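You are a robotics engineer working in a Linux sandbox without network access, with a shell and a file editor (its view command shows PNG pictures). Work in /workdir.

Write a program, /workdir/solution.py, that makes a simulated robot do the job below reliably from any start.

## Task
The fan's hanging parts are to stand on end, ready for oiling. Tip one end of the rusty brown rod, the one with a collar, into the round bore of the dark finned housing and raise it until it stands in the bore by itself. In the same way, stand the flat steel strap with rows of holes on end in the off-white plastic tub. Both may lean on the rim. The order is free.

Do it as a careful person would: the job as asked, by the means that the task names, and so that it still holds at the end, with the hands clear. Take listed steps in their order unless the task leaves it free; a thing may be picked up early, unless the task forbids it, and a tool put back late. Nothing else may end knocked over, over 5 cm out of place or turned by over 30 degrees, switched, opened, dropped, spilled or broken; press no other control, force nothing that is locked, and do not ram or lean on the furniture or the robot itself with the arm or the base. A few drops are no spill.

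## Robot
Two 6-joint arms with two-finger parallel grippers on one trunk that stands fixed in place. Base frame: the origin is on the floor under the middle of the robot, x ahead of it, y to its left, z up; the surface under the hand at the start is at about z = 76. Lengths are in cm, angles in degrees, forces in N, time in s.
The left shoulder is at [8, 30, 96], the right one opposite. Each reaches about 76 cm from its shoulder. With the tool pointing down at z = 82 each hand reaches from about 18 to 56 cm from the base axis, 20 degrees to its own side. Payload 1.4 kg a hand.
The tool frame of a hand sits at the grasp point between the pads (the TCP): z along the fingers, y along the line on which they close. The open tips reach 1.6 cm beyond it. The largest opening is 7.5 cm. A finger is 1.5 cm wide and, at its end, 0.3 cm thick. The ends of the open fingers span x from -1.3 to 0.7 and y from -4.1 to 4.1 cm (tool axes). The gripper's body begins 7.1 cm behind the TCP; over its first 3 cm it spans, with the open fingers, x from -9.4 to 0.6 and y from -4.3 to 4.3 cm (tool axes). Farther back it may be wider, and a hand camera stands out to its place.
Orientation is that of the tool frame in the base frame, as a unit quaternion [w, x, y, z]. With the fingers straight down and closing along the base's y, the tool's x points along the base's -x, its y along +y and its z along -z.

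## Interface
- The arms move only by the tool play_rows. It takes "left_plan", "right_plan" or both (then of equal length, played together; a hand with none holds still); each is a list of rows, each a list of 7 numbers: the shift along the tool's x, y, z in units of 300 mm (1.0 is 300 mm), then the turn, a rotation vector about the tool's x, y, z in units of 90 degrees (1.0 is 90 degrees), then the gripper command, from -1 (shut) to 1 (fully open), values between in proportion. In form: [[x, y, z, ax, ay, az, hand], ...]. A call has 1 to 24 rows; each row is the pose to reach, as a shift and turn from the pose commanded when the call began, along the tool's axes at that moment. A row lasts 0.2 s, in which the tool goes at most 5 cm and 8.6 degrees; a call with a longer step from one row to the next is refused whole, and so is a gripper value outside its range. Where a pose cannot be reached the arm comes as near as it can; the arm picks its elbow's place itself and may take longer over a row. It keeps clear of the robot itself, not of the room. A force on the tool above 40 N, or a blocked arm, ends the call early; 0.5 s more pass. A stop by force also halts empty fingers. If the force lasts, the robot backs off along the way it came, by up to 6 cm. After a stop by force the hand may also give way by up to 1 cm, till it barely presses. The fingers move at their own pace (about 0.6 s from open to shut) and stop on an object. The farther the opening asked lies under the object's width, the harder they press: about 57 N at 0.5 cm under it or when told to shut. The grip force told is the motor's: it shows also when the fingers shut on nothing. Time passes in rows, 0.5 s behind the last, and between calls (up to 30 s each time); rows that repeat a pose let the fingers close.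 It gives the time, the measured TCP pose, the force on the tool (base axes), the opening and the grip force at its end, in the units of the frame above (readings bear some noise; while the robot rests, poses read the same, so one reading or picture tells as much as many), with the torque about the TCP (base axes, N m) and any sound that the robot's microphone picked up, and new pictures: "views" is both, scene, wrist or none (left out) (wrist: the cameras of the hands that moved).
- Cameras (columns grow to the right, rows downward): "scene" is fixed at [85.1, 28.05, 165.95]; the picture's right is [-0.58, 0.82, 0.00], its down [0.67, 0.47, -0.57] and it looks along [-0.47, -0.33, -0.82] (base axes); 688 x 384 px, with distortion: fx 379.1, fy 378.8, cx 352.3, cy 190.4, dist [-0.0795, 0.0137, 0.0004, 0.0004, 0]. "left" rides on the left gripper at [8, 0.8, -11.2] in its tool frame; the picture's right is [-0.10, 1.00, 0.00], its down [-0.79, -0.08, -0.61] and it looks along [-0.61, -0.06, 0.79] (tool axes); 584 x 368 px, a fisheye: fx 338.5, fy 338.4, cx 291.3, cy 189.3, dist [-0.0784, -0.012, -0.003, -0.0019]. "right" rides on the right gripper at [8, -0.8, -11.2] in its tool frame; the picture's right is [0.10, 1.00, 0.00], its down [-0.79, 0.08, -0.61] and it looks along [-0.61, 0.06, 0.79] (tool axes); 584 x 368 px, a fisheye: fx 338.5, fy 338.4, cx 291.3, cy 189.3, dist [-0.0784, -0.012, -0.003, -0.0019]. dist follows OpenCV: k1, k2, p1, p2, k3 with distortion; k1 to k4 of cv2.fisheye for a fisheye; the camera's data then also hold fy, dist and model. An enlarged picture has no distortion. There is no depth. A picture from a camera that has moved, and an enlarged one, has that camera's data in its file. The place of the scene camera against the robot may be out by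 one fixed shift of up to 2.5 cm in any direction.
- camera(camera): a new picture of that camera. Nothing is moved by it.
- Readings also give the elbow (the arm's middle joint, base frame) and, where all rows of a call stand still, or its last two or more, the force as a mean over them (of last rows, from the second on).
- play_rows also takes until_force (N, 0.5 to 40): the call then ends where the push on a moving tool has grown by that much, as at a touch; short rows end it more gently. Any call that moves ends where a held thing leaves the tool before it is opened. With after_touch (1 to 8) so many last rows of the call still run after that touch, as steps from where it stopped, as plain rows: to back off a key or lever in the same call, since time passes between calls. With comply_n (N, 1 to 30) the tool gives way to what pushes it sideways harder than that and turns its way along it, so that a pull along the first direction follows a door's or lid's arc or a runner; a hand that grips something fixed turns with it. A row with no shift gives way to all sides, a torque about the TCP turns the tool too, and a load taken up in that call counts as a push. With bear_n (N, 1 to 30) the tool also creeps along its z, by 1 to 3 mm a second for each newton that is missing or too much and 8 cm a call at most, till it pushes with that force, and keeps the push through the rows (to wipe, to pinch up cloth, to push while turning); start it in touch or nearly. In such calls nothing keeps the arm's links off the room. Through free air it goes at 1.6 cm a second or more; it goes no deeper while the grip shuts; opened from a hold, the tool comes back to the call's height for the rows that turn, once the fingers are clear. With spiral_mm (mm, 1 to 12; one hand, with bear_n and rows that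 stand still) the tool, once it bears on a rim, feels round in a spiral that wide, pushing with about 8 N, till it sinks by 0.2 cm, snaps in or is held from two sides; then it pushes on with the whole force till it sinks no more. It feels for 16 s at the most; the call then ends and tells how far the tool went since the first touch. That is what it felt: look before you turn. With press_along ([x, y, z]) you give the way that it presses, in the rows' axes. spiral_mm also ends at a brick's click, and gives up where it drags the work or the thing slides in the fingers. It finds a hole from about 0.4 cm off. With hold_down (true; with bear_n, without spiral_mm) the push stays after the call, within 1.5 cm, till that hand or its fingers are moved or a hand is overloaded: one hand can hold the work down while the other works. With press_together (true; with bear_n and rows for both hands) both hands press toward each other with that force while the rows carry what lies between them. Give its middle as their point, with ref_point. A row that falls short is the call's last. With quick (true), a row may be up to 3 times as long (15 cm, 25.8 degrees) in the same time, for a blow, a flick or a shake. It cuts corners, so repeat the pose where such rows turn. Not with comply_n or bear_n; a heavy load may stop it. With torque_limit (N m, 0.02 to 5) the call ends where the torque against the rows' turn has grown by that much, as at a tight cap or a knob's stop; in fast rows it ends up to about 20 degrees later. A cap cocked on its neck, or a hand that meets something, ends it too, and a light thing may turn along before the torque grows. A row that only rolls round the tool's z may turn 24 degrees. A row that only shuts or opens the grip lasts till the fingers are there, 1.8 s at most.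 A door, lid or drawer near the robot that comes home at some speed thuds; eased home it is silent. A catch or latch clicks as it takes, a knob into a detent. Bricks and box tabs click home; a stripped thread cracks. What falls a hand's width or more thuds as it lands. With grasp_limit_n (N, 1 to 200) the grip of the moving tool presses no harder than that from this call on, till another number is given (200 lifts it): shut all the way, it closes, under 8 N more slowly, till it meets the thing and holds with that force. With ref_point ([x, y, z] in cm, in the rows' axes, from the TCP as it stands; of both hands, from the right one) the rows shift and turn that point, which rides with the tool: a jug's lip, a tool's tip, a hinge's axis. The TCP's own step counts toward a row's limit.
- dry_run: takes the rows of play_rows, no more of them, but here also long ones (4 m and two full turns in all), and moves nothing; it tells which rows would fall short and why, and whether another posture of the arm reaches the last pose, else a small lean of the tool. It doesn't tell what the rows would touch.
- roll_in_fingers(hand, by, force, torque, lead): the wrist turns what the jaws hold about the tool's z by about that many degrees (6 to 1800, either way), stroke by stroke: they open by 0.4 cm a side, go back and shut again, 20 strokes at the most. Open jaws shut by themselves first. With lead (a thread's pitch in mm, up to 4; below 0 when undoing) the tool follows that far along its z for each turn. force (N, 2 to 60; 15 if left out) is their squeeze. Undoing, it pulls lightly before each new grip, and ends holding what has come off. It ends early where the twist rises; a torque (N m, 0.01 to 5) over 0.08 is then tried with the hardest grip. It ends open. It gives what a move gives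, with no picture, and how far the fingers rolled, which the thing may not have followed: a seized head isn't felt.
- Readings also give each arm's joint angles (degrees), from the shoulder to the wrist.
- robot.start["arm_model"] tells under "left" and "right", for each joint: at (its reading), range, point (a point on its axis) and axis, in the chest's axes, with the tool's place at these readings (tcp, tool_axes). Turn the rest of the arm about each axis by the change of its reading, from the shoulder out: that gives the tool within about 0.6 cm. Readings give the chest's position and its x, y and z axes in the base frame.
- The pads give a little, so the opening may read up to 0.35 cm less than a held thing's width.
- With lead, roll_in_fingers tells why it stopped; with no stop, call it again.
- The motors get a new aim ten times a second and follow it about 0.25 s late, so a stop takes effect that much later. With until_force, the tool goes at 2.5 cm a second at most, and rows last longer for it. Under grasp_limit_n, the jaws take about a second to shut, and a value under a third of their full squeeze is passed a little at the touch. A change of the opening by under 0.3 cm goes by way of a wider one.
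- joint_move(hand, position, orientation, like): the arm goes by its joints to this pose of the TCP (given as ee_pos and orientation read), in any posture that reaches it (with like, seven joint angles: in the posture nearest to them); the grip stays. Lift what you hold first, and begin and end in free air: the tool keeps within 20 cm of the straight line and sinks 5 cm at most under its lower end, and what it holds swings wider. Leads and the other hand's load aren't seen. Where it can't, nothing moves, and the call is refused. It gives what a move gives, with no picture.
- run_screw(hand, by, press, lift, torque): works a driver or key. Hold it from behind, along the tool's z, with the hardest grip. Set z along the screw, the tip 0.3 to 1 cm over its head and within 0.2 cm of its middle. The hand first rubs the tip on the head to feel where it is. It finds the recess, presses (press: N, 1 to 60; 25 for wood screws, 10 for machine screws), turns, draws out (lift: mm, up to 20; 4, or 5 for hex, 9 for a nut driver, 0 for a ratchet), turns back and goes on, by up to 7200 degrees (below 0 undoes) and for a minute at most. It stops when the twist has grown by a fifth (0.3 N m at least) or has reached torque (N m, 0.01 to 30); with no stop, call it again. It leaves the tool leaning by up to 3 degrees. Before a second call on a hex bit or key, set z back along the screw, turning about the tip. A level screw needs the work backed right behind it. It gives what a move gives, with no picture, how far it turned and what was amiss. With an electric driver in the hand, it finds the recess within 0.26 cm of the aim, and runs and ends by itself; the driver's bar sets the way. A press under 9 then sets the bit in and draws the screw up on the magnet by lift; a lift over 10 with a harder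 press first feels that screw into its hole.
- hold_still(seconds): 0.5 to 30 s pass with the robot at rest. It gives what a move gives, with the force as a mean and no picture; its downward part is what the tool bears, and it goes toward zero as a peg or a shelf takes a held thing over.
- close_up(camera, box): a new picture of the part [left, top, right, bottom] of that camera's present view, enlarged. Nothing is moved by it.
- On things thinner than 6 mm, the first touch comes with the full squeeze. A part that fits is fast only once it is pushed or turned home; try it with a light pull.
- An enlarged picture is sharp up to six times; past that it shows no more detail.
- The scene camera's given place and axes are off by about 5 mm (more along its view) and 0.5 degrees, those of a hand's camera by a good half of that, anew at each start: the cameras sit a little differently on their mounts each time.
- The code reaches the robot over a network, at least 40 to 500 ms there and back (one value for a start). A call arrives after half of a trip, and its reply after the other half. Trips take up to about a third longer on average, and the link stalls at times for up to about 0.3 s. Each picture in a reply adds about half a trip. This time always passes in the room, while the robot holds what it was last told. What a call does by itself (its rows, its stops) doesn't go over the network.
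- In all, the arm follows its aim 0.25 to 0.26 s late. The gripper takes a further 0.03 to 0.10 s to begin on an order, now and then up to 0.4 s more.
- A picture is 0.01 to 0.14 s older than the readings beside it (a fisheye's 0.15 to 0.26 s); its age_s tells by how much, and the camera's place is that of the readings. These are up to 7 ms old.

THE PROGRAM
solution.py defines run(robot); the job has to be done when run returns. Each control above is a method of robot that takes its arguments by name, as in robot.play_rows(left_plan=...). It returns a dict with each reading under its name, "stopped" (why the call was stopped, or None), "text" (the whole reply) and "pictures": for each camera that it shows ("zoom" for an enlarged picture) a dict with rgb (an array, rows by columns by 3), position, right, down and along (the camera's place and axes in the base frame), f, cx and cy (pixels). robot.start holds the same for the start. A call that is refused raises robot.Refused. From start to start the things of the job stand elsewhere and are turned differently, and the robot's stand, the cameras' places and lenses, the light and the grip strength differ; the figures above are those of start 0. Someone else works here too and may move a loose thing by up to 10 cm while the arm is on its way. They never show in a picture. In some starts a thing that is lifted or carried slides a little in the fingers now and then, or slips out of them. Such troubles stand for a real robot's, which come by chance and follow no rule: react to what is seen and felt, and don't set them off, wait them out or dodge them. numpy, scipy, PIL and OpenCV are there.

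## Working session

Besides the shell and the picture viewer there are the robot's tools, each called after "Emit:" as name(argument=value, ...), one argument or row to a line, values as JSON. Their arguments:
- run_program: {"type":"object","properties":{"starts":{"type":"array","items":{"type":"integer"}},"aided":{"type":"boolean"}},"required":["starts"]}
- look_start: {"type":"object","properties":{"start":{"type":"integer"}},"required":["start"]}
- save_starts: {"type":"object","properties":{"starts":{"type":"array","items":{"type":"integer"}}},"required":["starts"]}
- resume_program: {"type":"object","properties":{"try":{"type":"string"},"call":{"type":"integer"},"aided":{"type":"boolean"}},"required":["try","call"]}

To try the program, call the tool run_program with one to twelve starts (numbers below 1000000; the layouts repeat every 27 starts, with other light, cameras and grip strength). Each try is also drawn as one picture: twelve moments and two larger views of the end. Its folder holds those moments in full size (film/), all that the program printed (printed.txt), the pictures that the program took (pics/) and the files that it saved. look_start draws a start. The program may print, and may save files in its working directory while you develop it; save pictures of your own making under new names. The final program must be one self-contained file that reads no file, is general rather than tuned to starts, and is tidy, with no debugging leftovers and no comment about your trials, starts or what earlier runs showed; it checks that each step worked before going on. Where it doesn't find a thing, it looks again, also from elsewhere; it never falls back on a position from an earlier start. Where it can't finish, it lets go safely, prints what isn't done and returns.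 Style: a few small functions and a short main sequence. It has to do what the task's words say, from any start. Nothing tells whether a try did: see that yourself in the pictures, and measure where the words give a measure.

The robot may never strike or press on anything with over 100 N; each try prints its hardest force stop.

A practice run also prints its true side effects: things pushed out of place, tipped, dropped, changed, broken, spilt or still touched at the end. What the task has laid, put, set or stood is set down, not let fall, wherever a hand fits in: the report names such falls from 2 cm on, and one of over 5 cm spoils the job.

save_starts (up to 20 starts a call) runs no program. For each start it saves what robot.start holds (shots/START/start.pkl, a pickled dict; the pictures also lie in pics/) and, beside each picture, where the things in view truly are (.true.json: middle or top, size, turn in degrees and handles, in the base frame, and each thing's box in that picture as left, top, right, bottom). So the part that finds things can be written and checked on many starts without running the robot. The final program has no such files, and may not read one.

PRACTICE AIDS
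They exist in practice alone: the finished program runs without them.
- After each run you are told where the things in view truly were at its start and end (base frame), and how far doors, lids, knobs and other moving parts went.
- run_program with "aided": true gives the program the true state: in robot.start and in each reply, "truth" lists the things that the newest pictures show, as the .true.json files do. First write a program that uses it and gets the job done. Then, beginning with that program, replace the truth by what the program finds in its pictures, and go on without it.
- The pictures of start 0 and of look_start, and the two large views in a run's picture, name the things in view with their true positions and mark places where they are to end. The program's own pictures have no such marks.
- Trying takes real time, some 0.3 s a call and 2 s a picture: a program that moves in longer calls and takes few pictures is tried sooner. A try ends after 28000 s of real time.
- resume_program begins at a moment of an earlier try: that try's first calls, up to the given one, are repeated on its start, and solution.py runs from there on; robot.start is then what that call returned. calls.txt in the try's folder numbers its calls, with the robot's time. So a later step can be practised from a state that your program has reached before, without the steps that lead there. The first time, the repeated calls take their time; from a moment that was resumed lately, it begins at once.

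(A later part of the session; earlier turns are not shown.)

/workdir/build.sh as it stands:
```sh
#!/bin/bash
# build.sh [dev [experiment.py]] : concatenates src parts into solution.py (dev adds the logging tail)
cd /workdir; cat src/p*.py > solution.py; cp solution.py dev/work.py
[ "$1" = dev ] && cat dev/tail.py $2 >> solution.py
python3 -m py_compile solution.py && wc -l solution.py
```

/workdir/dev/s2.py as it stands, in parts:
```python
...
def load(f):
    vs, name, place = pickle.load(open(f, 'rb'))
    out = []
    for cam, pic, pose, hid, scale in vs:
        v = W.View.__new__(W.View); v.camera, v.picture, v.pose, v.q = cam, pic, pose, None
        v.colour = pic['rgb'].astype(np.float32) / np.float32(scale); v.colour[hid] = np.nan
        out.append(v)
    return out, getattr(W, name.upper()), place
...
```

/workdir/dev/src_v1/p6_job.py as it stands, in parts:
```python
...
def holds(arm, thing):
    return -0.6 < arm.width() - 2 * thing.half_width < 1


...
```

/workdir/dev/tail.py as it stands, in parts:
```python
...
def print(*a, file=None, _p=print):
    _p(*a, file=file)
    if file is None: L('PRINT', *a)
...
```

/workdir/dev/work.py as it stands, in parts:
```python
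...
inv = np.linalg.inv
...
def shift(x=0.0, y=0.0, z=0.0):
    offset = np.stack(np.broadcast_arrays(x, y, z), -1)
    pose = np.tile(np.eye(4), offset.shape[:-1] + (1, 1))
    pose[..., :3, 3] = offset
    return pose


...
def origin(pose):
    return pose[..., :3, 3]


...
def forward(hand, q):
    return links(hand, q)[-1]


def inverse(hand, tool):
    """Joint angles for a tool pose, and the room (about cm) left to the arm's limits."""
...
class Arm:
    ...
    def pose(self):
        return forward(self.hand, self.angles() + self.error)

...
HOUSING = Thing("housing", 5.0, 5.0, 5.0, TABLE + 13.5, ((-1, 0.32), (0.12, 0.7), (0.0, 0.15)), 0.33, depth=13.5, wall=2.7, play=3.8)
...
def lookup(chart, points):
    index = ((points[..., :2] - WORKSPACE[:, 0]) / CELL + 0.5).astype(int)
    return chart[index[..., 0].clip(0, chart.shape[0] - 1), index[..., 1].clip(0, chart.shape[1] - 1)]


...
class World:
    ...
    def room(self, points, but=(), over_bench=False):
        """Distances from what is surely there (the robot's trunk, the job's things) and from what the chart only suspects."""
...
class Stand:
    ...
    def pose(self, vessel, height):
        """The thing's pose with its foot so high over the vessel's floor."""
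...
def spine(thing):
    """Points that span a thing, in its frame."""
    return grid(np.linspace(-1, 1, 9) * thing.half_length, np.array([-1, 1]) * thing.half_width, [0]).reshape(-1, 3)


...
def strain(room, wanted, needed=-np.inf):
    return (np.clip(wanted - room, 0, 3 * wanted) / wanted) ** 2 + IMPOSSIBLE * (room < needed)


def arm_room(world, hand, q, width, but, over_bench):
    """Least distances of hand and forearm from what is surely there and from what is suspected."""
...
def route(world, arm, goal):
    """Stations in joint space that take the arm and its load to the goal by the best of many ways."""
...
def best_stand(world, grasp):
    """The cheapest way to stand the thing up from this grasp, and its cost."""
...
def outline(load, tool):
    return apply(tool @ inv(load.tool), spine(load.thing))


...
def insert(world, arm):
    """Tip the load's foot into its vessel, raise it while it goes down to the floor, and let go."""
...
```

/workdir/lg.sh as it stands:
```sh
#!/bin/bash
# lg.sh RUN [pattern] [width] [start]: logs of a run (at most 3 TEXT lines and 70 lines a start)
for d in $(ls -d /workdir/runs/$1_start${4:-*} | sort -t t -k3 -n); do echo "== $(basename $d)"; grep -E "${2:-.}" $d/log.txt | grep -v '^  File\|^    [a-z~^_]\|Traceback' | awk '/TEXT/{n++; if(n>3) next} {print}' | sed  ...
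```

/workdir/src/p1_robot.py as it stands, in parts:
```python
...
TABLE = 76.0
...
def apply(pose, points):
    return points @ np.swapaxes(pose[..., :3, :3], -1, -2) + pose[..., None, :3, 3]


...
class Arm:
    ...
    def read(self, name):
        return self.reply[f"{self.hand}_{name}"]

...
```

```bash
cd /workdir; ./lg.sh 032 '.' 190 3 | sed -n '1,70p'; grep -n "" runs/032_start3/log.txt | sed -n '70,110p' | cut -c1-200
```

```text
== 032_start3
38 find strap 0.64
38 find tub 0.83
38 find rod 0.82
38 find housing 0.84
38 SURVEY (50s) rss 303 errors {'left': array([-1.2, 0.4, -0.2, -3. , 0.4, -1. ]), 'right': array([-0.2, 0.7, -0.7, 0.1, -1.6, 2.4])}
38 strap [16.6 49. 76.4] hd 26 tilt -0 TRUE [15.1 49.1 76.2] yaw 117.0 tilt 0 z [76.0, 76.4]
38 tub [52.9 17.3 84.7] hd 0 tilt -0 TRUE [51.6 18.1 80.3] yaw -134.0 tilt 0 z [76.0, 84.7]
38 rod [36.3 10.5 77.4] hd 143 tilt -0 TRUE [35.2 11.1 77.5] yaw -36.0 tilt 1 z [75.5, 79.5]
38 housing [51.6 58.3 89.5] hd 0 tilt -0 TRUE [49.9 59. 75.9] yaw 135.0 tilt None z None
38 PLAN strap take 0.1 l turn180 off0 side-0 pitch12 SLIDE -> [18.4 51.2 76.4] hd 17 tilt -0 (3s)
41 look strap 0.70 moved 0.1 [16.6 48.9 76.4] hd 26 tilt -0 matches 129 TRUE [15.1 49.1 76.2] yaw 117.0 tilt 0 z [76.0, 76.4]
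44 look strap 0.70 moved 0.1 [16.7 48.9 76.4] hd 26 tilt -0 matches 112 TRUE [15.1 49.1 76.2] yaw 117.0 tilt 0 z [76.0, 76.4]
56 trace 2.7/0.3/1 2.1/0.2/2 1.7/0.2/1 1.4/0.4/5 1.4/0.9/10 1.3/1.3/13 1.3/1.8/17
56 sink -> -0.5 l w 6.97 g 0 F [4.4 0.9 16.8] lag [0.8 0.6 1.8] 
58 grip l w 4.31 g 53 F [0.8 -0.7 12.6] lag [0.6 0.4 1.3]
65 released l w 7.00 g 0 F [-0.8 0.6 -2.1] lag [-0.2 -0.1 -0.4] TRUE [16.6 51.1 76.2] yaw 109.0 tilt 0 z [76.0, 76.4]
65 PLAN strap take 0.0 l turn180 off4.7 side-0 pitch12 STAND (2s)
68 look strap 0.81 moved 0.5 [18.3 50.8 76.4] hd 18 tilt -0 matches 209 TRUE [16.6 51.1 76.2] yaw 109.0 tilt 0 z [76.0, 76.4]
72 look strap 0.81 moved 0.1 [18.2 50.9 76.4] hd 18 tilt -0 matches 176 TRUE [16.6 51.1 76.2] yaw 109.0 tilt 0 z [76.0, 76.4]
84 trace 2.6/0.3/3 2.1/0.3/2 1.7/0.3/3 1.3/0.5/5 1.3/0.9/7 1.3/1.3/10 1.2/1.8/13
84 sink -> -0.6 l w 6.99 g 0 F [1.1 -2. 12.3] lag [0.7 0.3 1.8] 
86 grip l w 4.35 g 53 F [1.8 0.1 11.5] lag [0.7 0.3 1.8]
88 swung strap -5.2
90 swung strap -1.3
90 lifted l w 4.35 g 53 F [0.3 -0.3 -3.8] lag [0.3 0. -0.8] q4 -1.4/-1.1 | load [17.9 50.8 91.2] hd -162 tilt -1 TRUE [16.2 51. 91. ] yaw 109.0 tilt 3 z [90.4, 91.7]
93 look tub 0.63 moved 0.3 [52.8 17. 84.7] hd 0 tilt -0 TRUE [51.6 18.1 80.3] yaw -134.0 tilt 0 z [76.0, 84.7]
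94 swung strap 1.4
94 HOVER face165 lean180 tilt10/10 cost 0.4 l w 4.34 g 53 F [-0.2 1. -0.3] lag [-0.6 0.4 -0.9] q4 2.8/1.5
96 before sink l w 4.34 g 52 F [0.5 1.3 1.3] lag [-0.6 0.3 -1.1] q4 3.4/1.5 | load [53.9 16.6 96.4] hd 165 tilt 79 TRUE [53.3 17.9 96.6] yaw 77.0 tilt 85 z [89.6, 103.6]
112 trace 12.0/-0.8/2 12.0/-0.3/3 12.0/0.1/3 12.0/0.6/2 11.9/1.1/3 11.9/1.5/2 11.9/2.0/4
113 sink -> -0.3 l w 4.34 g 52 F [-2.7 1.9 2.1] lag [1. -0.4 2. ] q4 -2.6/1.6 | load [57.2 15.7 83. ] hd 165 tilt 81 TRUE [56.8 17.1 83.4] yaw 78.0 tilt 87 z [76.4, 90.4]
117 released l w 6.82 g 0 F [5.4 -0.5 -2.4] lag [0.4 -0.2 0.2] TRUE [57.1 17.2 83.4] yaw 78.0 tilt 84 z [76.4, 90.3]
118 STANDING strap scene 0.00 TRUE [57.1 17.2 83.4] yaw 78.0 tilt 84 z [76.4, 90.3]
122 STANDING strap left 0.73 TRUE [57.1 17.2 83.4] yaw 78.0 tilt 84 z [76.4, 90.3]
122 PLAN rod take 0.0 l turn0 off3 side-0 pitch0 STAND (4s)
126 look rod 0.83 moved 0.6 [36.8 10.2 77.4] hd 143 tilt -0 matches 116 TRUE [35.2 11.1 77.5] yaw -36.0 tilt 1 z [75.5, 79.5]
129 look rod 0.81 moved 0.1 [36.9 10.2 77.4] hd 143 tilt -0 matches 102 TRUE [35.2 11.1 77.5] yaw -36.0 tilt 1 z [75.5, 79.5]
138 trace 2.8/0.5/4 2.5/0.6/4 1.7/0.4/4 1.4/0.5/2 1.1/0.8/3 1.1/1.3/6 1.1/1.7/6
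138 sink -> -0.5 l w 5.37 g 0 F [2.1 -0.8 6. ] lag [0.7 -0.5 1.7] 
140 grip l w 2.35 g 53 F [-0.9 0.3 7.5] lag [0.6 -0.5 1.7]
142 swung rod -1.3
142 lifted l w 2.36 g 53 F [2.5 -1.7 -6.9] lag [0.3 -0.2 -1.8] q4 -3.0/-2.3 | load [37. 10.2 82.4] hd 143 tilt -1 TRUE [35.3 11.1 82.4] yaw -36.0 tilt 3 z [79.9, 85.0]
144 STOPPED play_rows stopped in row 13 (left hand): the held thing left the tool
145 PRINT stopped in row 13 (left hand): the held thing left the tool
149 released l w 5.00 g 0 F [4.1 -0.1 3.4] lag [0.3 -0. -0.2] TRUE [48.5 0.1 91.2] yaw 142.0 tilt 90 z [76.0, 106.3]
186 find rod 0.07
186 find housing 0.85
186 SURVEY (42s) rss 437 errors {'left': array([-1. , 0.4, -0.1, -3.2, 0.1, -1.2]), 'right': array([-0. , 0.7, -0.7, 0.1, -1.5, 2.1])}
186 tub [52.8 17. 84.7] hd 0 tilt -0 TRUE [53. 18. 80.3] yaw -135.0 tilt 0 z [76.0, 84.7]
186 housing [51.8 58.3 89.5] hd 0 tilt -0 TRUE [49.9 59. 75.9] yaw 135.0 tilt None z None
187 STANDING rod scene 0.05 TRUE [48.5 0.1 91.2] yaw 142.0 tilt 90 z [76.0, 106.3]
190 STANDING rod left 0.09 TRUE [48.5 0.1 91.2] yaw 142.0 tilt 90 z [76.0, 106.3]
190 STANDING rod scene 0.00 TRUE [48.5 0.1 91.2] yaw 142.0 tilt 90 z [76.0, 106.3]
194 STANDING rod left 0.09 TRUE [48.5 0.1 91.2] yaw 142.0 tilt 90 z [76.0, 106.3]
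194 STANDING rod scene 0.22 TRUE [48.5 0.1 91.2] yaw 142.0 tilt 90 z [76.0, 106.3]
198 STANDING rod left 0.12 TRUE [48.5 0.1 91.2] yaw 142.0 tilt 90 z [76.0, 106.3]
198 STANDING rod scene 0.00 TRUE [48.5 0.1 91.2] yaw 142.0 tilt 90 z [76.0, 106.3]
198 PRINT the rod is not seen standing in the housing
236 find rod 0.02
236 find housing 0.80
236 SURVEY (46s) rss 437 errors {'left': array([-1.5, 0.4, -0.1, -3.2, 0.5, -0.9]), 'right': array([-0.3, 0.6, -0.6, 0.2, -1.6, 2.3])}
236 tub [52.8 17. 84.7] hd 0 tilt -0 TRUE [53. 18. 80.3] yaw -135.0 tilt 0 z [76.0, 84.7]
236 housing [51.8 58.3 89.5] hd 0 tilt -0 TRUE [49.9 59. 75.9] yaw 135.0 tilt None z None
237 STANDING rod scene 0.06 TRUE [48.5 0.1 91.2] yaw 142.0 tilt 90 z [76.0, 106.3]
240 STANDING rod left 0.09 TRUE [48.5 0.1 91.2] yaw 142.0 tilt 90 z [76.0, 106.3]
240 STANDING rod scene 0.00 TRUE [48.5 0.1 91.2] yaw 142.0 tilt 90 z [76.0, 106.3]
244 STANDING rod left 0.06 TRUE [48.5 0.1 91.2] yaw 142.0 tilt 90 z [76.0, 106.3]
244 STANDING rod scene 0.23 TRUE [48.5 0.1 91.2] yaw 142.0 tilt 90 z [76.0, 106.3]
248 STANDING rod left 0.12 TRUE [48.5 0.1 91.2] yaw 142.0 tilt 90 z [76.0, 106.3]
70:248   548s   STANDING rod scene 0.00 TRUE [48.5  0.1 91.2] yaw 142.0 tilt 90 z [76.0, 106.3]
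71:248   548s PRINT the rod is not seen standing in the housing
72:285   625s     find rod 0.06
73:285   625s     find housing 0.84
74:285   625s SURVEY (37s) rss 437 errors {'left': array([-1.2,  0.2,  0. , -3.2,  0.3, -1. ]), 'right': array([-0.2,  0.7, -0.6,  0.1, -1.4,  2.2])}
75:285   625s     tub [52.8 17.  84.7] hd 0 tilt -0 TRUE [53.  18.  80.3] yaw -135.0 tilt 0 z [76.0, 84.7]
76:285   625s     housing [51.6 58.3 89.5] hd 0 tilt -0 TRUE [49.9 59.  75.9] yaw 135.0 tilt None z None
77:286   625s   STANDING rod scene 0.06 TRUE [48.5  0.1 91.2] yaw 142.0 tilt 90 z [76.0, 106.3]
78:289   657s   STANDING rod left 0.15 TRUE [48.5  0.1 91.2] yaw 142.0 tilt 90 z [76.0, 106.3]
79:289   657s   STANDING rod scene 0.00 TRUE [48.5  0.1 91.2] yaw 142.0 tilt 90 z [76.0, 106.3]
80:293   670s   STANDING rod left 0.07 TRUE [48.5  0.1 91.2] yaw 142.0 tilt 90 z [76.0, 106.3]
81:293   670s   STANDING rod scene 0.23 TRUE [48.5  0.1 91.2] yaw 142.0 tilt 90 z [76.0, 106.3]
82:297   682s   STANDING rod left 0.13 TRUE [48.5  0.1 91.2] yaw 142.0 tilt 90 z [76.0, 106.3]
83:297   682s   STANDING rod scene 0.07 TRUE [48.5  0.1 91.2] yaw 142.0 tilt 90 z [76.0, 106.3]
84:297   682s PRINT the rod is not seen standing in the housing
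85:333   756s     find rod -0.00
86:333   756s     find housing 0.80
87:333   756s SURVEY (41s) rss 437 errors {'left': array([-1.4,  0.3, -0. , -3.2,  0.4, -0.9]), 'right': array([-0.2,  0.6, -0.5,  0.1, -1.6,  2.2])}
88:333   756s     tub [52.8 17.  84.7] hd 0 tilt -0 TRUE [53.  18.  80.3] yaw -135.0 tilt 0 z [76.0, 84.7]
89:333   756s     housing [51.6 58.2 89.5] hd 0 tilt -0 TRUE [49.9 59.  75.9] yaw 135.0 tilt None z None
90:334   756s   STANDING rod scene 0.07 TRUE [48.5  0.1 91.2] yaw 142.0 tilt 90 z [76.0, 106.3]
91:337   792s   STANDING rod left 0.17 TRUE [48.5  0.1 91.2] yaw 142.0 tilt 90 z [76.0, 106.3]
92:337   792s   STANDING rod scene 0.00 TRUE [48.5  0.1 91.2] yaw 142.0 tilt 90 z [76.0, 106.3]
93:341   805s   STANDING rod left 0.08 TRUE [48.5  0.1 91.2] yaw 142.0 tilt 90 z [76.0, 106.3]
94:341   805s   STANDING rod scene 0.25 TRUE [48.5  0.1 91.2] yaw 142.0 tilt 90 z [76.0, 106.3]
95:345   821s   STANDING rod left 0.12 TRUE [48.5  0.1 91.2] yaw 142.0 tilt 90 z [76.0, 106.3]
96:345   821s   STANDING rod scene 0.00 TRUE [48.5  0.1 91.2] yaw 142.0 tilt 90 z [76.0, 106.3]
97:345   821s PRINT the rod is not seen standing in the housing
98:346   834s PRINT Done: the strap in the tub.
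99:346   834s PRINT NOT done: the rod in the housing.
100:346   834s END rss 437 MB
```

View /workdir/runs/032_start3/film.png

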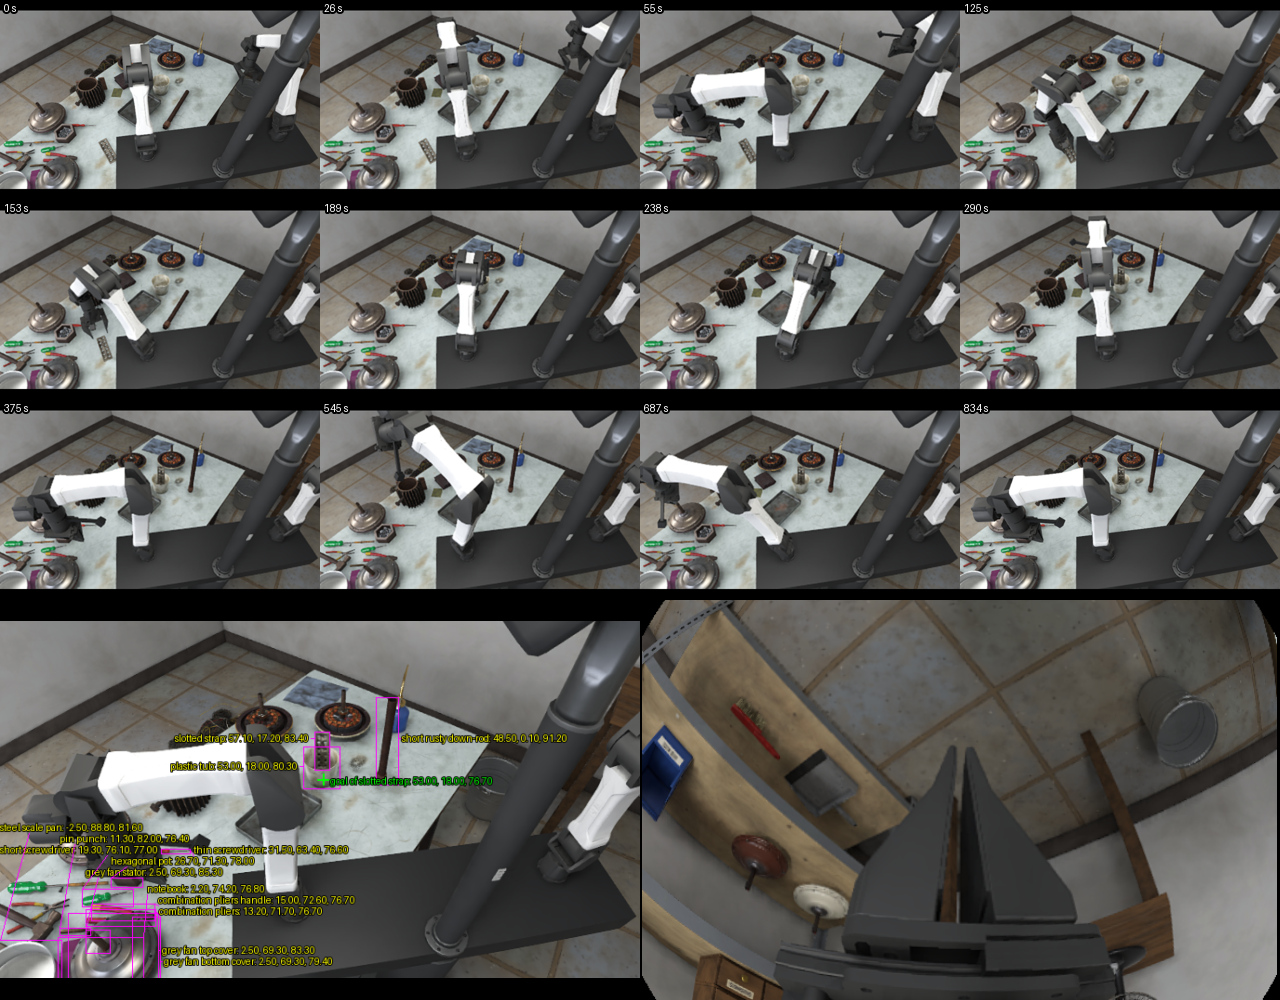

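```bash
cd /workdir && ls runs/032_start3 runs/032_start3/film | head -60 | tr '\n' ' '; sed -n '140,150p' runs/032_start3/calls.txt | cut -c1-400; ./lg.sh 032 'PLAN|PRINT|STOPPED|END|swung|released|HOVER|Error|TEXT|STANDING|lifted|  rod|  strap' 190 4
```

```text
runs/032_start3: calls.txt film film.png held142.pkl held88.pkl held90.pkl held94.pkl log.txt pics printed.txt snap140.pkl snap186.pkl snap236.pkl snap285.pkl snap333.pkl snap38.pkl snap58.pkl snap86.pkl solution.py stand118.pkl stand187.pkl stand190.pkl stand194.pkl stand198.pkl stand237.pkl stand240.pkl stand244.pkl stand248.pkl stand286.pkl stand289.pkl stand293.pkl stand297.pkl stand334.pkl stand337.pkl stand341.pkl stand345.pkl world1.pkl world2.pkl world3.pkl world4.pkl world5.pkl  runs/032_start3/film: 00_0s.png 01_26s.png 02_55s.png 03_125s.png 04_153s.png 05_189s.png 06_238s.png 07_290s.png 08_375s.png 09_545s.png 10_687s.png 11_834s.png 140 258.9 s play_rows
141 260.9 s play_rows
142 260.9 s camera
143 266.4 s play_rows
144 269.5 s play_rows
145 270.3 s joint_move
146 271.1 s play_rows
147 273.5 s play_rows
148 275.3 s play_rows
149 275.4 s camera
150 280.8 s play_rows
== 032_start4
37 strap [50.4 21.4 76.4] hd -88 tilt -0 TRUE [51.4 21.4 76.2] yaw -178.0 tilt 0 z [76.0, 76.4]
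37 rod [32.1 -24.8 77.4] hd 111 tilt -0 TRUE [32.8 -25.1 77.5] yaw -69.0 tilt 1 z [75.5, 79.5]
40 PLAN strap take 1.7 l turn180 off4.7 side-0 pitch12 STAND (3s)
64 swung strap -1.8
64 lifted l w 4.33 g 52 F [-2.4 0.2 -4.1] lag [-0.2 -0.2 -1.3] q4 -0.8/-0.4 | load [50.6 21.7 81.9] hd 92 tilt 0 TRUE [51.6 21.7 81.7] yaw -178.0 tilt 1 z [81.3, 82.0]
65 STOPPED play_rows stopped in row 9 (left hand): the held thing left the tool
66 PRINT stopped in row 9 (left hand): the held thing left the tool
70 released l w 4.99 g 0 F [-4.7 3.9 -3.9] lag [1.7 -0.9 0.7] TRUE [52. 18.2 76.2] yaw -177.0 tilt 0 z [76.0, 76.4]
105 strap [50.9 18.2 76.4] hd -87 tilt -0 TRUE [52. 18.2 76.2] yaw -177.0 tilt 0 z [76.0, 76.4]
105 rod [32.1 -24.8 77.4] hd 111 tilt -0 TRUE [32.8 -25.1 77.5] yaw -69.0 tilt 1 z [75.5, 79.5]
108 PLAN rod take 0.3 r turn0 off3 side-0 pitch12 STAND (4s)
126 STOPPED play_rows stopped in row 6 (right hand): the held thing left the tool
127 PRINT stopped in row 6 (right hand): the held thing left the tool
131 released r w 5.00 g 0 F [-0.7 -0.2 -1.8] lag [-0.2 0.2 -0.4] TRUE [31.6 -25.6 77.3] yaw -69.0 tilt 30 z [74.9, 79.7]
166 strap [50.9 18.2 76.4] hd -87 tilt -0 TRUE [52. 18.2 76.2] yaw -177.0 tilt 0 z [76.0, 76.4]
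166 rod [30.9 -25.3 77.4] hd 111 tilt -0 TRUE [31.6 -25.6 77.3] yaw -69.0 tilt 30 z [74.9, 79.7]
169 PLAN strap take 0.0 l turn180 off0 side-0 pitch0 RELAY -> [39.7 8.6 76.4] hd -14 tilt -0 (4s)
189 swung strap -0.8
189 lifted l w 4.33 g 52 F [-1.9 -0.3 -4.7] lag [-0.6 0.2 -1.8] q4 -1.4/-0.2 | load [50.1 18.6 82. ] hd 92 tilt -1 TRUE [51.2 18.4 81.5] yaw -178.0 tilt 3 z [81.1, 82.0]
210 released l w 7.02 g 0 F [2.1 -1.8 -2.8] lag [-0.5 0.3 -1.2] TRUE [40.7 8.6 76.2] yaw -104.0 tilt 0 z [76.0, 76.4]
210 PLAN strap take 0.0 r turn0 off4.7 side-0 pitch12 STAND (2s)
237 swung strap 8.4
239 swung strap -6.2
239 lifted r w 4.36 g 52 F [-2.6 -3.2 -4. ] lag [-0.4 -0.2 -1.6] q4 -0.4/0.2 | load [40. 7.9 90.9] hd -14 tilt 1 TRUE [40.6 7.8 90.3] yaw -104.0 tilt 3 z [89.9, 90.8]
244 swung strap 6.6
244 HOVER face178 lean180 tilt10/10 cost 0.4 r w 4.32 g 50 F [1.4 1.6 0.9] lag [-0.4 0.2 -1.7] q4 3.2/1.7
266 released r w 6.80 g 0 F [6.3 -0.9 -1.5] lag [0.3 -0. 0.2] TRUE [54.4 -32.1 83.3] yaw 89.0 tilt 78 z [76.4, 90.2]
267 STANDING strap scene 0.54 TRUE [54.4 -32.1 83.3] yaw 89.0 tilt 78 z [76.4, 90.2]
267 PLAN rod take 0.6 r turn0 off1 side-0 pitch12 STAND (4s)
289 swung rod 4.0
289 lifted r w 2.21 g 52 F [-0.3 -1. -6.8] lag [-0.1 -0.5 -1.1] q4 -1.8/-1.3 | load [30.8 -25.5 84. ] hd 112 tilt 1 TRUE [31.6 -25.8 83.6] yaw -69.0 tilt 23 z [81.1, 86.1]
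294 swung rod 0.7
294 HOVER face-136 lean0 tilt22/9 cost 1.8 r w 2.21 g 52 F [-2.1 -2.3 -3.3] lag [0.6 0. -4.8] q4 5.2/5.9
315 released r w 4.80 g 0 F [6.8 2.1 -2.5] lag [0.1 0.2 -0.8] TRUE [73.7 -1. 91.2] yaw -143.0 tilt 99 z [75.9, 106.5]
316 STANDING rod scene 0.95 TRUE [73.7 -1. 91.2] yaw -143.0 tilt 99 z [75.9, 106.5]
317 STANDING strap scene 0.56 TRUE [54.4 -32.1 83.3] yaw 89.0 tilt 78 z [76.4, 90.2]
318 STANDING rod scene 0.93 TRUE [73.7 -1. 91.2] yaw -143.0 tilt 99 z [75.9, 106.5]
321 PRINT Done: the strap in the tub.
321 PRINT Done: the rod in the housing.
321 END rss 418 MB
```

```bash
cd /workdir/dev && cat > sn.py <<'EOF'
import pickle, sys, numpy as np
sys.path.insert(0,'/workdir/dev')
import work as W
from work import *
np.set_printoptions(suppress=True, linewidth=200, precision=1)
class U(pickle.Unpickler):
    def persistent_load(s,p): return None if p[0]=='robot' else np.zeros(p[1],np.uint8) if p[0]=='blank' else getattr(W,p[1])
def snap(run,n): return U(open(f'/workdir/runs/{run}/snap{n}.pkl','rb')).load()
EOF
python3 - <<'EOF'
from sn import *
w,a,g=snap('032_start3',140)
c,st=best_stand(w,a.load);print(c,st)
goal=inverse(a.hand,st.pose(w.places[HOUSING],19.5)@a.load.tool)[0]
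q0=inverse(a.hand,shift(z=5)@a.pose())[0]
a.angles=lambda:q0-a.error
r=np.r_[[q0],route(w,a,goal)]
print(r)
for q in np.concatenate([np.linspace(x,y,5)[:-1] for x,y in zip(r,r[1:])]):
    T=forward(a.hand,q)@inv(a.load.tool);print(origin(T),origin(T@shift(15.2)),'tilt %.0f'%np.degrees(np.arcsin(-T[2,0])))
EOF
ls ../runs/032_start3/pics | sed -n '1,200p' | tr '\n' ' ' | cut -c1-1500
```

```text
0.5008980570053084 Stand(thing=Thing(name='rod', half_length=15.2, half_width=1.2, rounding=0, z=77.4, colour=((0.0, 0.55), (0.2, 0.8), (0.04, 0.2)), least_fit=0.45, mass=0.5, depth=0.0, wall=0.0, play=0.0), facing=np.float64(-168.16192966956015), leaning=np.float64(101.83807033043985), entry_tilt=np.float64(9.0), tilt=np.float64(9.0))
[[-33.3  43.5  81.2  54.9  -0.3  -3.7]
 [-35.   12.7  79.3  21.4 -28.6   3.5]
 [-10.2  13.9  80.   -5.7 -42.7  -4. ]
 [ 44.9  12.9 100.6 -23.5 -33.    9. ]]
[37.  10.1 81.9] [24.8 19.2 81.8] tilt 0
[40.1  4.9 86.7] [28.3 13.4 82.2] tilt 17
[42.3  0.3 93.6] [31.9  7.4 85.2] tilt 34
[ 43.1  -3.3 102.2] [34.7  1.9 90.6] tilt 49
[ 42.   -5.5 111.7] [36.2 -2.5 98. ] tilt 65
[ 46.4  -2.6 113.6] [42.2 -0.7 99.1] tilt 72
[ 50.5   0.9 115.6] [ 47.9   2.  100.6] tilt 79
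[ 53.9   5.  117.6] [ 53.2   5.7 102.4] tilt 86
[ 56.7   9.7 119.6] [ 58.   10.2 104.4] tilt 85
[ 60.4  22.6 117.3] [ 60.9  22.7 102.1] tilt 88
[ 60.6  36.  115. ] [60.6 35.4 99.8] tilt 88
[ 57.5  49.  112.7] [57.5 47.5 97.6] tilt 85
000_left.json 000_left.png 000_right.json 000_right.png 000_scene.json 000_scene.png 005_left.json 005_left.png 007_left.json 007_left.png 010_left.json 010_left.png 016_left.json 016_left.png 018_left.json 018_left.png 021_left.json 021_left.png 023_right.json 023_right.png 026_right.json 026_right.png 028_right.json 028_right.png 034_right.json 034_right.png 036_right.json 036_right.png 039_right.json 039_right.png 040_zoom.json 040_zoom.png 041_zoom.json 041_zoom.png 042_zoom.json 042_zoom.png 043_zoom.json 043_zoom.png 044_zoom.json 044_zoom.png 045_zoom.json 045_zoom.png 046_zoom.json 046_zoom.png 047_zoom.json 047_zoom.png 050_zoom.json 050_zoom.png 051_left.json 051_left.png 054_zoom.json 054_zoom.png 055_left.json 055_left.png 080_scene.json 080_scene.png 082_zoom.json 082_zoom.png 083_left.json 083_left.png 087_zoom.json 087_zoom.png 088_left.json 088_left.png 106_left.json 106_left.png 108_left.json 108_left.png 112_zoom.json 112_zoom.png 113_left.json 113_left.png 115_scene.json 115_scene.png 133_scene.json 133_scene.png 137_scene.json 137_scene.png 138_zoom.json 138_zoom.png 141_left.json 141_left.png 142_zoom.json 142_zoom.png 146_zoom.json 146_zoom.png 147_left.json 147_left.png 150_zoom.json 150_zoom.png 151_left.json 151_left.png 165_left.json 165_left.png 173_scene.json 173_scene.png 176_left.json 176_left.png 178_left.json 178_left.png 181_left.json 181_left.png 185_left.json 185_left.png 188_left.json 188_left.png 190_left.json 190_left.png 192_right.json 1
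```

```bash
cd /workdir && cat > dev/sub.py <<'EOF'
def sub(p,a,b):
    import glob
    p=glob.glob(f'/workdir/src/{p}*.py')[0] if len(p)==2 else p
    s=open(p).read(); assert s.count(a)==1,(p,s.count(a),a); open(p,'w').write(s.replace(a,b))
EOF
cd dev && python3 - <<'EOF'
from sub import sub
sub('p5','''    """How unfit postures are for passing through with what the hand holds."""
    carried, tools = [arm.load.thing] if arm.load else [], forward(arm.hand, q)
    rooms = np.array(arm_room(world, arm.hand, q, arm.opening, carried, True))
    if arm.load:
        rooms = np.minimum(rooms, np.min(world.room(apply(tools @ inv(arm.load.tool), spine(arm.load.thing)), carried, True), -1))
    return 4 * strain(rooms[0], 8, 1.5) + 2 * strain(rooms[1], 6) + strain(inverse(arm.hand, tools)[1], 2)
''','''    """How unfit postures are for passing through; a load is best carried low and over bare bench."""
    carried, tools = [arm.load.thing] if arm.load else [], forward(arm.hand, q)
    rooms = np.array(arm_room(world, arm.hand, q, arm.opening, carried, True))
    cost = strain(inverse(arm.hand, tools)[1], 2)
    if arm.load:
        points = outline(arm.load, tools)
        rooms = np.minimum(rooms, np.min(world.room(points, carried, True), -1))
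        cost += (points[..., 2].min(-1) - TABLE) / 150 + 0.25 * (lookup(world.free, points) < 1).mean(-1)
    return cost + 4 * strain(rooms[0], 8, 1.5) + 2 * strain(rooms[1], 6)
''')
sub('p6','''def outline(load, tool):
    return apply(tool @ inv(load.tool), spine(load.thing))


''','')
sub('p5','''def heading(pose):''','''def outline(load, tool):
    return apply(tool @ inv(load.tool), spine(load.thing))


def heading(pose):''')
sub('p5',"cost += 2 * world.failed.count((thing, hand, turned, offset))","cost += world.failed.count((thing, hand, turned, offset)) ** 2 / 2")
EOF
cd .. && ./build.sh dev
```

```text
1310 solution.py
```

Emit:
run_program(
  starts=[9,10,11],
  aided=true,
)

```text
start 9: the program ran to its end; ended at 938 s after 411 calls; force stops 0; side effects: none; picture: runs/033_start9/film.png
truly, at the start (base frame, cm): short rusty down-rod middle [25.3, -7.1, 77.4], turned 88.0 degrees; bore of the finned housing top [62.6, -46.3, 75.9], turned 45.0 degrees; slotted strap middle [50.8, -14.8, 76.2], turned -104.0 degrees; plastic tub middle [24.1, -55.6, 80.3], turned 74.0 degrees; parts tray middle [35.4, -35.4, 77.2], turned 45.0 degrees; slot insulating paper middle [48.6, -50.3, 76.0]; finned motor housing middle [64.1, -47.9, 82.7], turned 45.0 degrees; leather wallet middle [43.5, -59.4, 77.4], turned 31.0 degrees; thin screwdriver middle [67.0, -27.9, 76.6], turned 172.0 degrees; hexagonal pot middle [74.8, -23.2, 78.0], turned 51.0 degrees; combination pliers handle middle [76.2, -11.5, 76.7], turned to 0.0 degrees (shut 0.0, open 32.0); combination pliers middle [75.3, -9.7, 76.7], turned 171.0 degrees; grey fan top cover middle [72.8, 1.0, 83.3], turned 85.0 degrees; grey fan stator middle [72.8, 1.0, 85.3], turned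 85.0 degrees
truly, at the end (base frame, cm): short rusty down-rod middle [58.7, -44.8, 91.1], turned 167.0 degrees; bore of the finned housing top [62.6, -46.3, 75.9], turned 45.0 degrees; slotted strap middle [48.6, -16.9, 76.2], turned -96.0 degrees; plastic tub middle [24.1, -55.6, 80.3], turned 74.0 degrees; rewound fan stator middle [10.6, -74.2, 83.7], turned 115.0 degrees; rewound fan bottom cover middle [10.6, -74.2, 77.8], turned 115.0 degrees; oil can middle [-9.6, -73.9, 85.3], turned 65.0 degrees; parts tray middle [35.4, -35.4, 77.2], turned 45.0 degrees; leather wallet middle [43.5, -59.4, 77.4], turned 31.0 degrees; burnt fan stator middle [38.2, -76.4, 83.7], turned 65.0 degrees
truly, parts that move: combination pliers handle turns from 0 (shut) to 32 (open) degrees: 0 at the start, 0 to 0 on the way, 0 at the end
the strap is no longer seen
stopped in row 7 (right hand): the held thing left the tool; the commanded pose is now the measured one
the strap is no longer seen
the strap is no longer seen
the right hand does not hold the strap
stopped in row 1 (right hand): the held thing left the tool; the commanded pose is now the measured one
stopped in row 7 (right hand): the held thing left the tool; the commanded pose is now the measured one
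NOT done: the strap in the tub.
Done: the rod in the housing.

start 10: the program ran to its end; ended at 377 s after 175 calls; force stops 0; side effects: none; picture: runs/033_start10/film.png
truly, at the start (base frame, cm): short rusty down-rod middle [31.0, -8.5, 77.5], turned 23.0 degrees; bore of the finned housing top [55.5, -53.4, 75.9], turned 45.0 degrees; slotted strap middle [40.8, -28.2, 76.2], turned -108.0 degrees; plastic tub middle [12.2, -58.3, 80.3], turned -133.0 degrees; parts tray middle [28.3, -42.4, 77.2], turned 45.0 degrees; thin screwdriver middle [59.9, -35.0, 76.6], turned 172.0 degrees; finned motor housing middle [57.0, -54.9, 82.7], turned 45.0 degrees; slot insulating paper middle [41.6, -57.4, 76.0]; hexagonal pot middle [67.7, -30.3, 78.0], turned 51.0 degrees; combination pliers handle middle [69.1, -18.5, 76.7], turned to 0.0 degrees (shut 0.0, open 32.0); combination pliers middle [68.2, -16.8, 76.7], turned 171.0 degrees; grey fan top cover middle [65.8, -6.1, 83.3], turned 85.0 degrees; grey fan stator middle [65.8, -6.1, 85.3], turned 85.0 degrees; grey fan bottom cover middle [65.8, -6.1, 79.4], turned 85.0 degrees; leather wallet middle [36.4, -66.5, 77.4], turned 31.0 degrees; short screwdriver middle [72.5, -22.8, 77.0], turned -173.0 degrees
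truly, at the end (base frame, cm): short rusty down-rod middle [58.2, -50.2, 91.2], turned 68.0 degrees; bore of the finned housing top [55.5, -53.4, 75.9], turned 45.0 degrees; slotted strap middle [13.2, -58.5, 81.6], turned -105.0 degrees; plastic tub middle [11.9, -58.2, 80.3], turned -132.0 degrees; parts tray middle [28.3, -42.4, 77.2], turned 45.0 degrees; rewound fan stator middle [3.5, -81.3, 83.7], turned 115.0 degrees; rewound fan bottom cover middle [3.5, -81.3, 77.8], turned 115.0 degrees; leather wallet middle [36.4, -66.5, 77.4], turned 31.0 degrees; oil can middle [-16.6, -81.0, 85.3], turned 65.0 degrees; slot insulating paper middle [41.6, -57.4, 76.0]; burnt fan stator middle [31.1, -83.4, 83.7], turned 65.0 degrees
truly, parts that move: combination pliers handle turns from 0 (shut) to 32 (open) degrees: 0 at the start, 0 to 0 on the way, 0 at the end; tare key slides from 0 (shut) to 2 (open) mm: -0 at the start, -0 to -0 on the way, -0 at the end
Done: the strap in the tub.
Done: the rod in the housing.

start 11: the program ran to its end; ended at 925 s after 416 calls; force stops 0; side effects: none; picture: runs/033_start11/film.png
truly, at the start (base frame, cm): short rusty down-rod middle [20.2, 15.6, 77.4], turned -132.0 degrees; bore of the finned housing top [49.9, 59.0, 75.9], turned 135.0 degrees; slotted strap middle [20.0, 49.9, 76.2], turned 51.0 degrees; plastic tub middle [50.9, 12.4, 80.3], turned -114.0 degrees; parts tray middle [38.9, 31.8, 77.2], turned 135.0 degrees; slot insulating paper middle [53.9, 45.1, 76.0]; leather wallet middle [63.0, 40.0, 77.4], turned 121.0 degrees; finned motor housing middle [51.4, 60.6, 82.7], turned 135.0 degrees; thin screwdriver middle [31.5, 63.4, 76.6], turned -98.0 degrees; oil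 can middle [77.5, -13.1, 85.3], turned 155.0 degrees; burnt fan stator middle [79.9, 34.6, 83.7], turned 155.0 degrees; burnt fan bottom cover middle [79.9, 34.6, 77.8], turned 155.0 degrees; hexagonal pot middle [26.7, 71.3, 78.0], turned 141.0 degrees
truly, at the end (base frame, cm): short rusty down-rod middle [51.9, 55.7, 89.9], turned -61.0 degrees; bore of the finned housing top [49.9, 59.0, 75.9], turned 135.0 degrees; slotted strap middle [55.5, 11.6, 83.3], turned 79.0 degrees; plastic tub middle [51.4, 12.4, 80.3], turned -115.0 degrees; grey fan top cover middle [2.5, 69.3, 83.3], turned 175.0 degrees; grey fan stator middle [2.5, 69.3, 85.3], turned 175.0 degrees; grey fan bottom cover middle [2.5, 69.3, 79.4], turned 175.0 degrees; combination pliers middle [13.2, 71.7, 76.7], turned -99.0 degrees; combination pliers handle middle [15.0, 72.6, 76.7], turned to 0.0 degrees (shut 0.0, open 32.0); notebook middle [2.2, 74.2, 76.8], turned 95.0 degrees; hexagonal pot middle [26.7, 71.3, 78.0], turned 141.0 degrees; short screwdriver middle [19.3, 76.1, 77.0], turned -83.0 degrees; thin screwdriver middle [31.5, 63.4, 76.6], turned -98.0 degrees; pin punch middle [11.3, 82.0, 76.4], turned -92.0 degrees; steel scale pan middle [-2.5, 88.8, 81.6], turned 135.0 degrees; old capacitor middle [6.2, 89.7, 77.0], turned 107.0 degrees
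truly, parts that move: combination pliers handle turns from 0 (shut) to 32 (open) degrees: 0 at the start, 0 to 0 on the way, 0 at the end
stopped in row 10 (left hand): the held thing left the tool; the commanded pose is now the measured one
the fingers met something over the rod
the fingers met something over the rod
Done: the strap in the tub.
Done: the rod in the housing.
```

```bash
cd /workdir; ./lg.sh 033 'PLAN|PRINT|STOPPED|swung|released|HOVER|Error|TEXT|STANDING|lifted|look strap|find strap|grip' 180 9
```

```text
== 033_start9
37 find strap 0.78
37 PLAN strap take 0.3 r turn180 off4.7 side-0 pitch-10 STAND (1s)
42 look strap 0.52 moved None [50.5 -15.6 76.4] hd -15 tilt -0 matches 327 TRUE [50.8 -14.8 76.2] yaw -104.0 tilt 0 z [76.0, 76.4]
42 PRINT the strap is no longer seen
77 find strap 0.77
77 PLAN rod take 0.2 l turn180 off1 side-0 pitch0 RELAY -> [29. -9. 77.4] hd -124 tilt -0 (6s)
95 grip l w 2.34 g 60 F [0.5 -1.5 6.7] lag [0.4 -0.9 1.7]
97 swung rod -4.6
97 lifted l w 2.34 g 60 F [4.3 -5.9 -6.6] lag [-0.2 0.2 -2.1] q4 -1.1/-1.7 | load [24.9 -6.8 82.4] hd 87 tilt -3 TRUE [25.2 -6.4 82.5] yaw 88.0 tilt 3 z [80.2, 84.8]
118 released l w 5.35 g 0 F [-1.5 5.1 -2.1] lag [-0.1 0.3 -1. ] TRUE [29.9 -9.1 77.3] yaw 58.0 tilt 30 z [74.9, 79.7]
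118 PLAN rod take 0.0 r turn0 off3 side-0 pitch12 STAND (5s)
140 grip r w 2.25 g 61 F [3.2 4.7 8.4] lag [0.3 0.7 1.7]
142 swung rod -1.6
143 STOPPED play_rows stopped in row 7 (right hand): the held thing left the tool
144 PRINT stopped in row 7 (right hand): the held thing left the tool
148 released r w 5.02 g 0 F [-7.1 -8.7 -3.9] lag [0.2 -0.3 0.3] TRUE [30.4 -8.8 77.3] yaw 57.0 tilt 30 z [74.9, 79.7]
183 find strap 0.74
183 PLAN strap take 0.3 r turn180 off4.7 side-0 pitch-10 STAND (1s)
188 look strap 0.54 moved None [50.5 -15.6 76.4] hd -15 tilt -0 matches 290 TRUE [50.8 -14.8 76.2] yaw -104.0 tilt 0 z [76.0, 76.4]
188 PRINT the strap is no longer seen
223 find strap 0.74
223 PLAN rod take 0.0 r turn0 off1 side-0 pitch12 STAND (4s)
246 grip r w 2.27 g 60 F [-0.9 1.7 8.9] lag [0.4 1. 1.9]
248 swung rod -1.3
250 swung rod -3.3
250 lifted r w 2.21 g 60 F [-0.7 -1.6 -6.9] lag [0.5 0.7 -1.7] q4 -2.9/-2.5 | load [30.4 -9.3 91.6] hd -124 tilt -1 TRUE [30.4 -8.8 91.5] yaw 57.0 tilt 24 z [89.0, 94.0]
254 swung rod 1.3
254 HOVER face173 lean0 tilt9/9 cost 1.3 r w 2.21 g 60 F [0.8 0.5 -0.8] lag [0. -0.1 -4.7] q4 5.5/6.1
278 released r w 4.79 g 0 F [4.2 -0.2 -2.3] lag [0.2 0.1 -0.4] TRUE [58.7 -44.8 91.1] yaw 167.0 tilt 100 z [75.8, 106.5]
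279 STANDING rod scene 0.92 TRUE [58.7 -44.8 91.1] yaw 167.0 tilt 100 z [75.8, 106.5]
279 PLAN strap take 0.3 r turn180 off4.7 side-0 pitch-10 STAND (2s)
287 look strap 0.54 moved None [50.5 -15.4 76.4] hd -15 tilt -0 matches 375 TRUE [50.8 -14.8 76.2] yaw -104.0 tilt 0 z [76.0, 76.4]
287 PRINT the strap is no longer seen
322 find strap 0.76
322 PLAN strap take 0.0 r turn180 off3.5 side-0 pitch-10 STAND (2s)
327 look strap 0.57 moved 0.1 [50.5 -15.6 76.4] hd -15 tilt -0 matches 318 TRUE [50.8 -14.8 76.2] yaw -104.0 tilt 0 z [76.0, 76.4]
330 look strap 0.57 moved 0.1 [50.5 -15.6 76.4] hd -15 tilt -0 matches 318 TRUE [50.8 -14.8 76.2] yaw -104.0 tilt 0 z [76.0, 76.4]
340 grip r w 4.33 g 60 F [-3.9 -0.6 6.5] lag [-0.5 0.3 1.7]
341 PRINT the right hand does not hold the strap
342 STOPPED play_rows stopped in row 1 (right hand): the held thing left the tool
343 PRINT stopped in row 1 (right hand): the held thing left the tool
347 released r w 5.07 g 0 F [-11.8 -3.9 -3.2] lag [-0.1 -0.3 0.1] TRUE [52.2 -14.8 76.2] yaw -102.0 tilt 0 z [76.0, 76.4]
382 find strap 0.80
382 PLAN strap take 0.0 r turn180 off0 side-0 pitch-10 RELAY -> [50.7 -15.1 76.4] hd -65 tilt -0 (2s)
387 look strap 0.67 moved 0.2 [51.9 -15.7 76.4] hd -13 tilt -0 matches 383 TRUE [52.2 -14.8 76.2] yaw -102.0 tilt 0 z [76.0, 76.4]
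391 look strap 0.64 moved 0.2 [51.7 -15.7 76.4] hd -13 tilt -0 matches 377 TRUE [52.2 -14.8 76.2] yaw -102.0 tilt 0 z [76.0, 76.4]
401 grip r w 4.31 g 60 F [-2.5 -0.8 6.1] lag [0.5 -0. 1.9]
403 swung strap -1.4
403 lifted r w 4.31 g 60 F [-0.1 0.6 -3.8] lag [-0.3 -0.3 -1.6] q4 -0.1/-0.0 | load [51.3 -16.1 81.8] hd 167 tilt -2 TRUE [51.5 -15. 81.5] yaw -102.0 tilt 3 z [80.8, 82.1]
404 STOPPED play_rows stopped in row 7 (right hand): the held thing left the tool
405 PRINT stopped in row 7 (right hand): the held thing left the tool
409 released r w 5.00 g 0 F [-0.9 -0.8 -2.3] lag [-0.1 -0.2 -0.9] TRUE [48.6 -16.9 76.2] yaw -96.0 tilt 0 z [76.0, 76.4]
411 PRINT NOT done: the strap in the tub.
411 PRINT Done: the rod in the housing.
```

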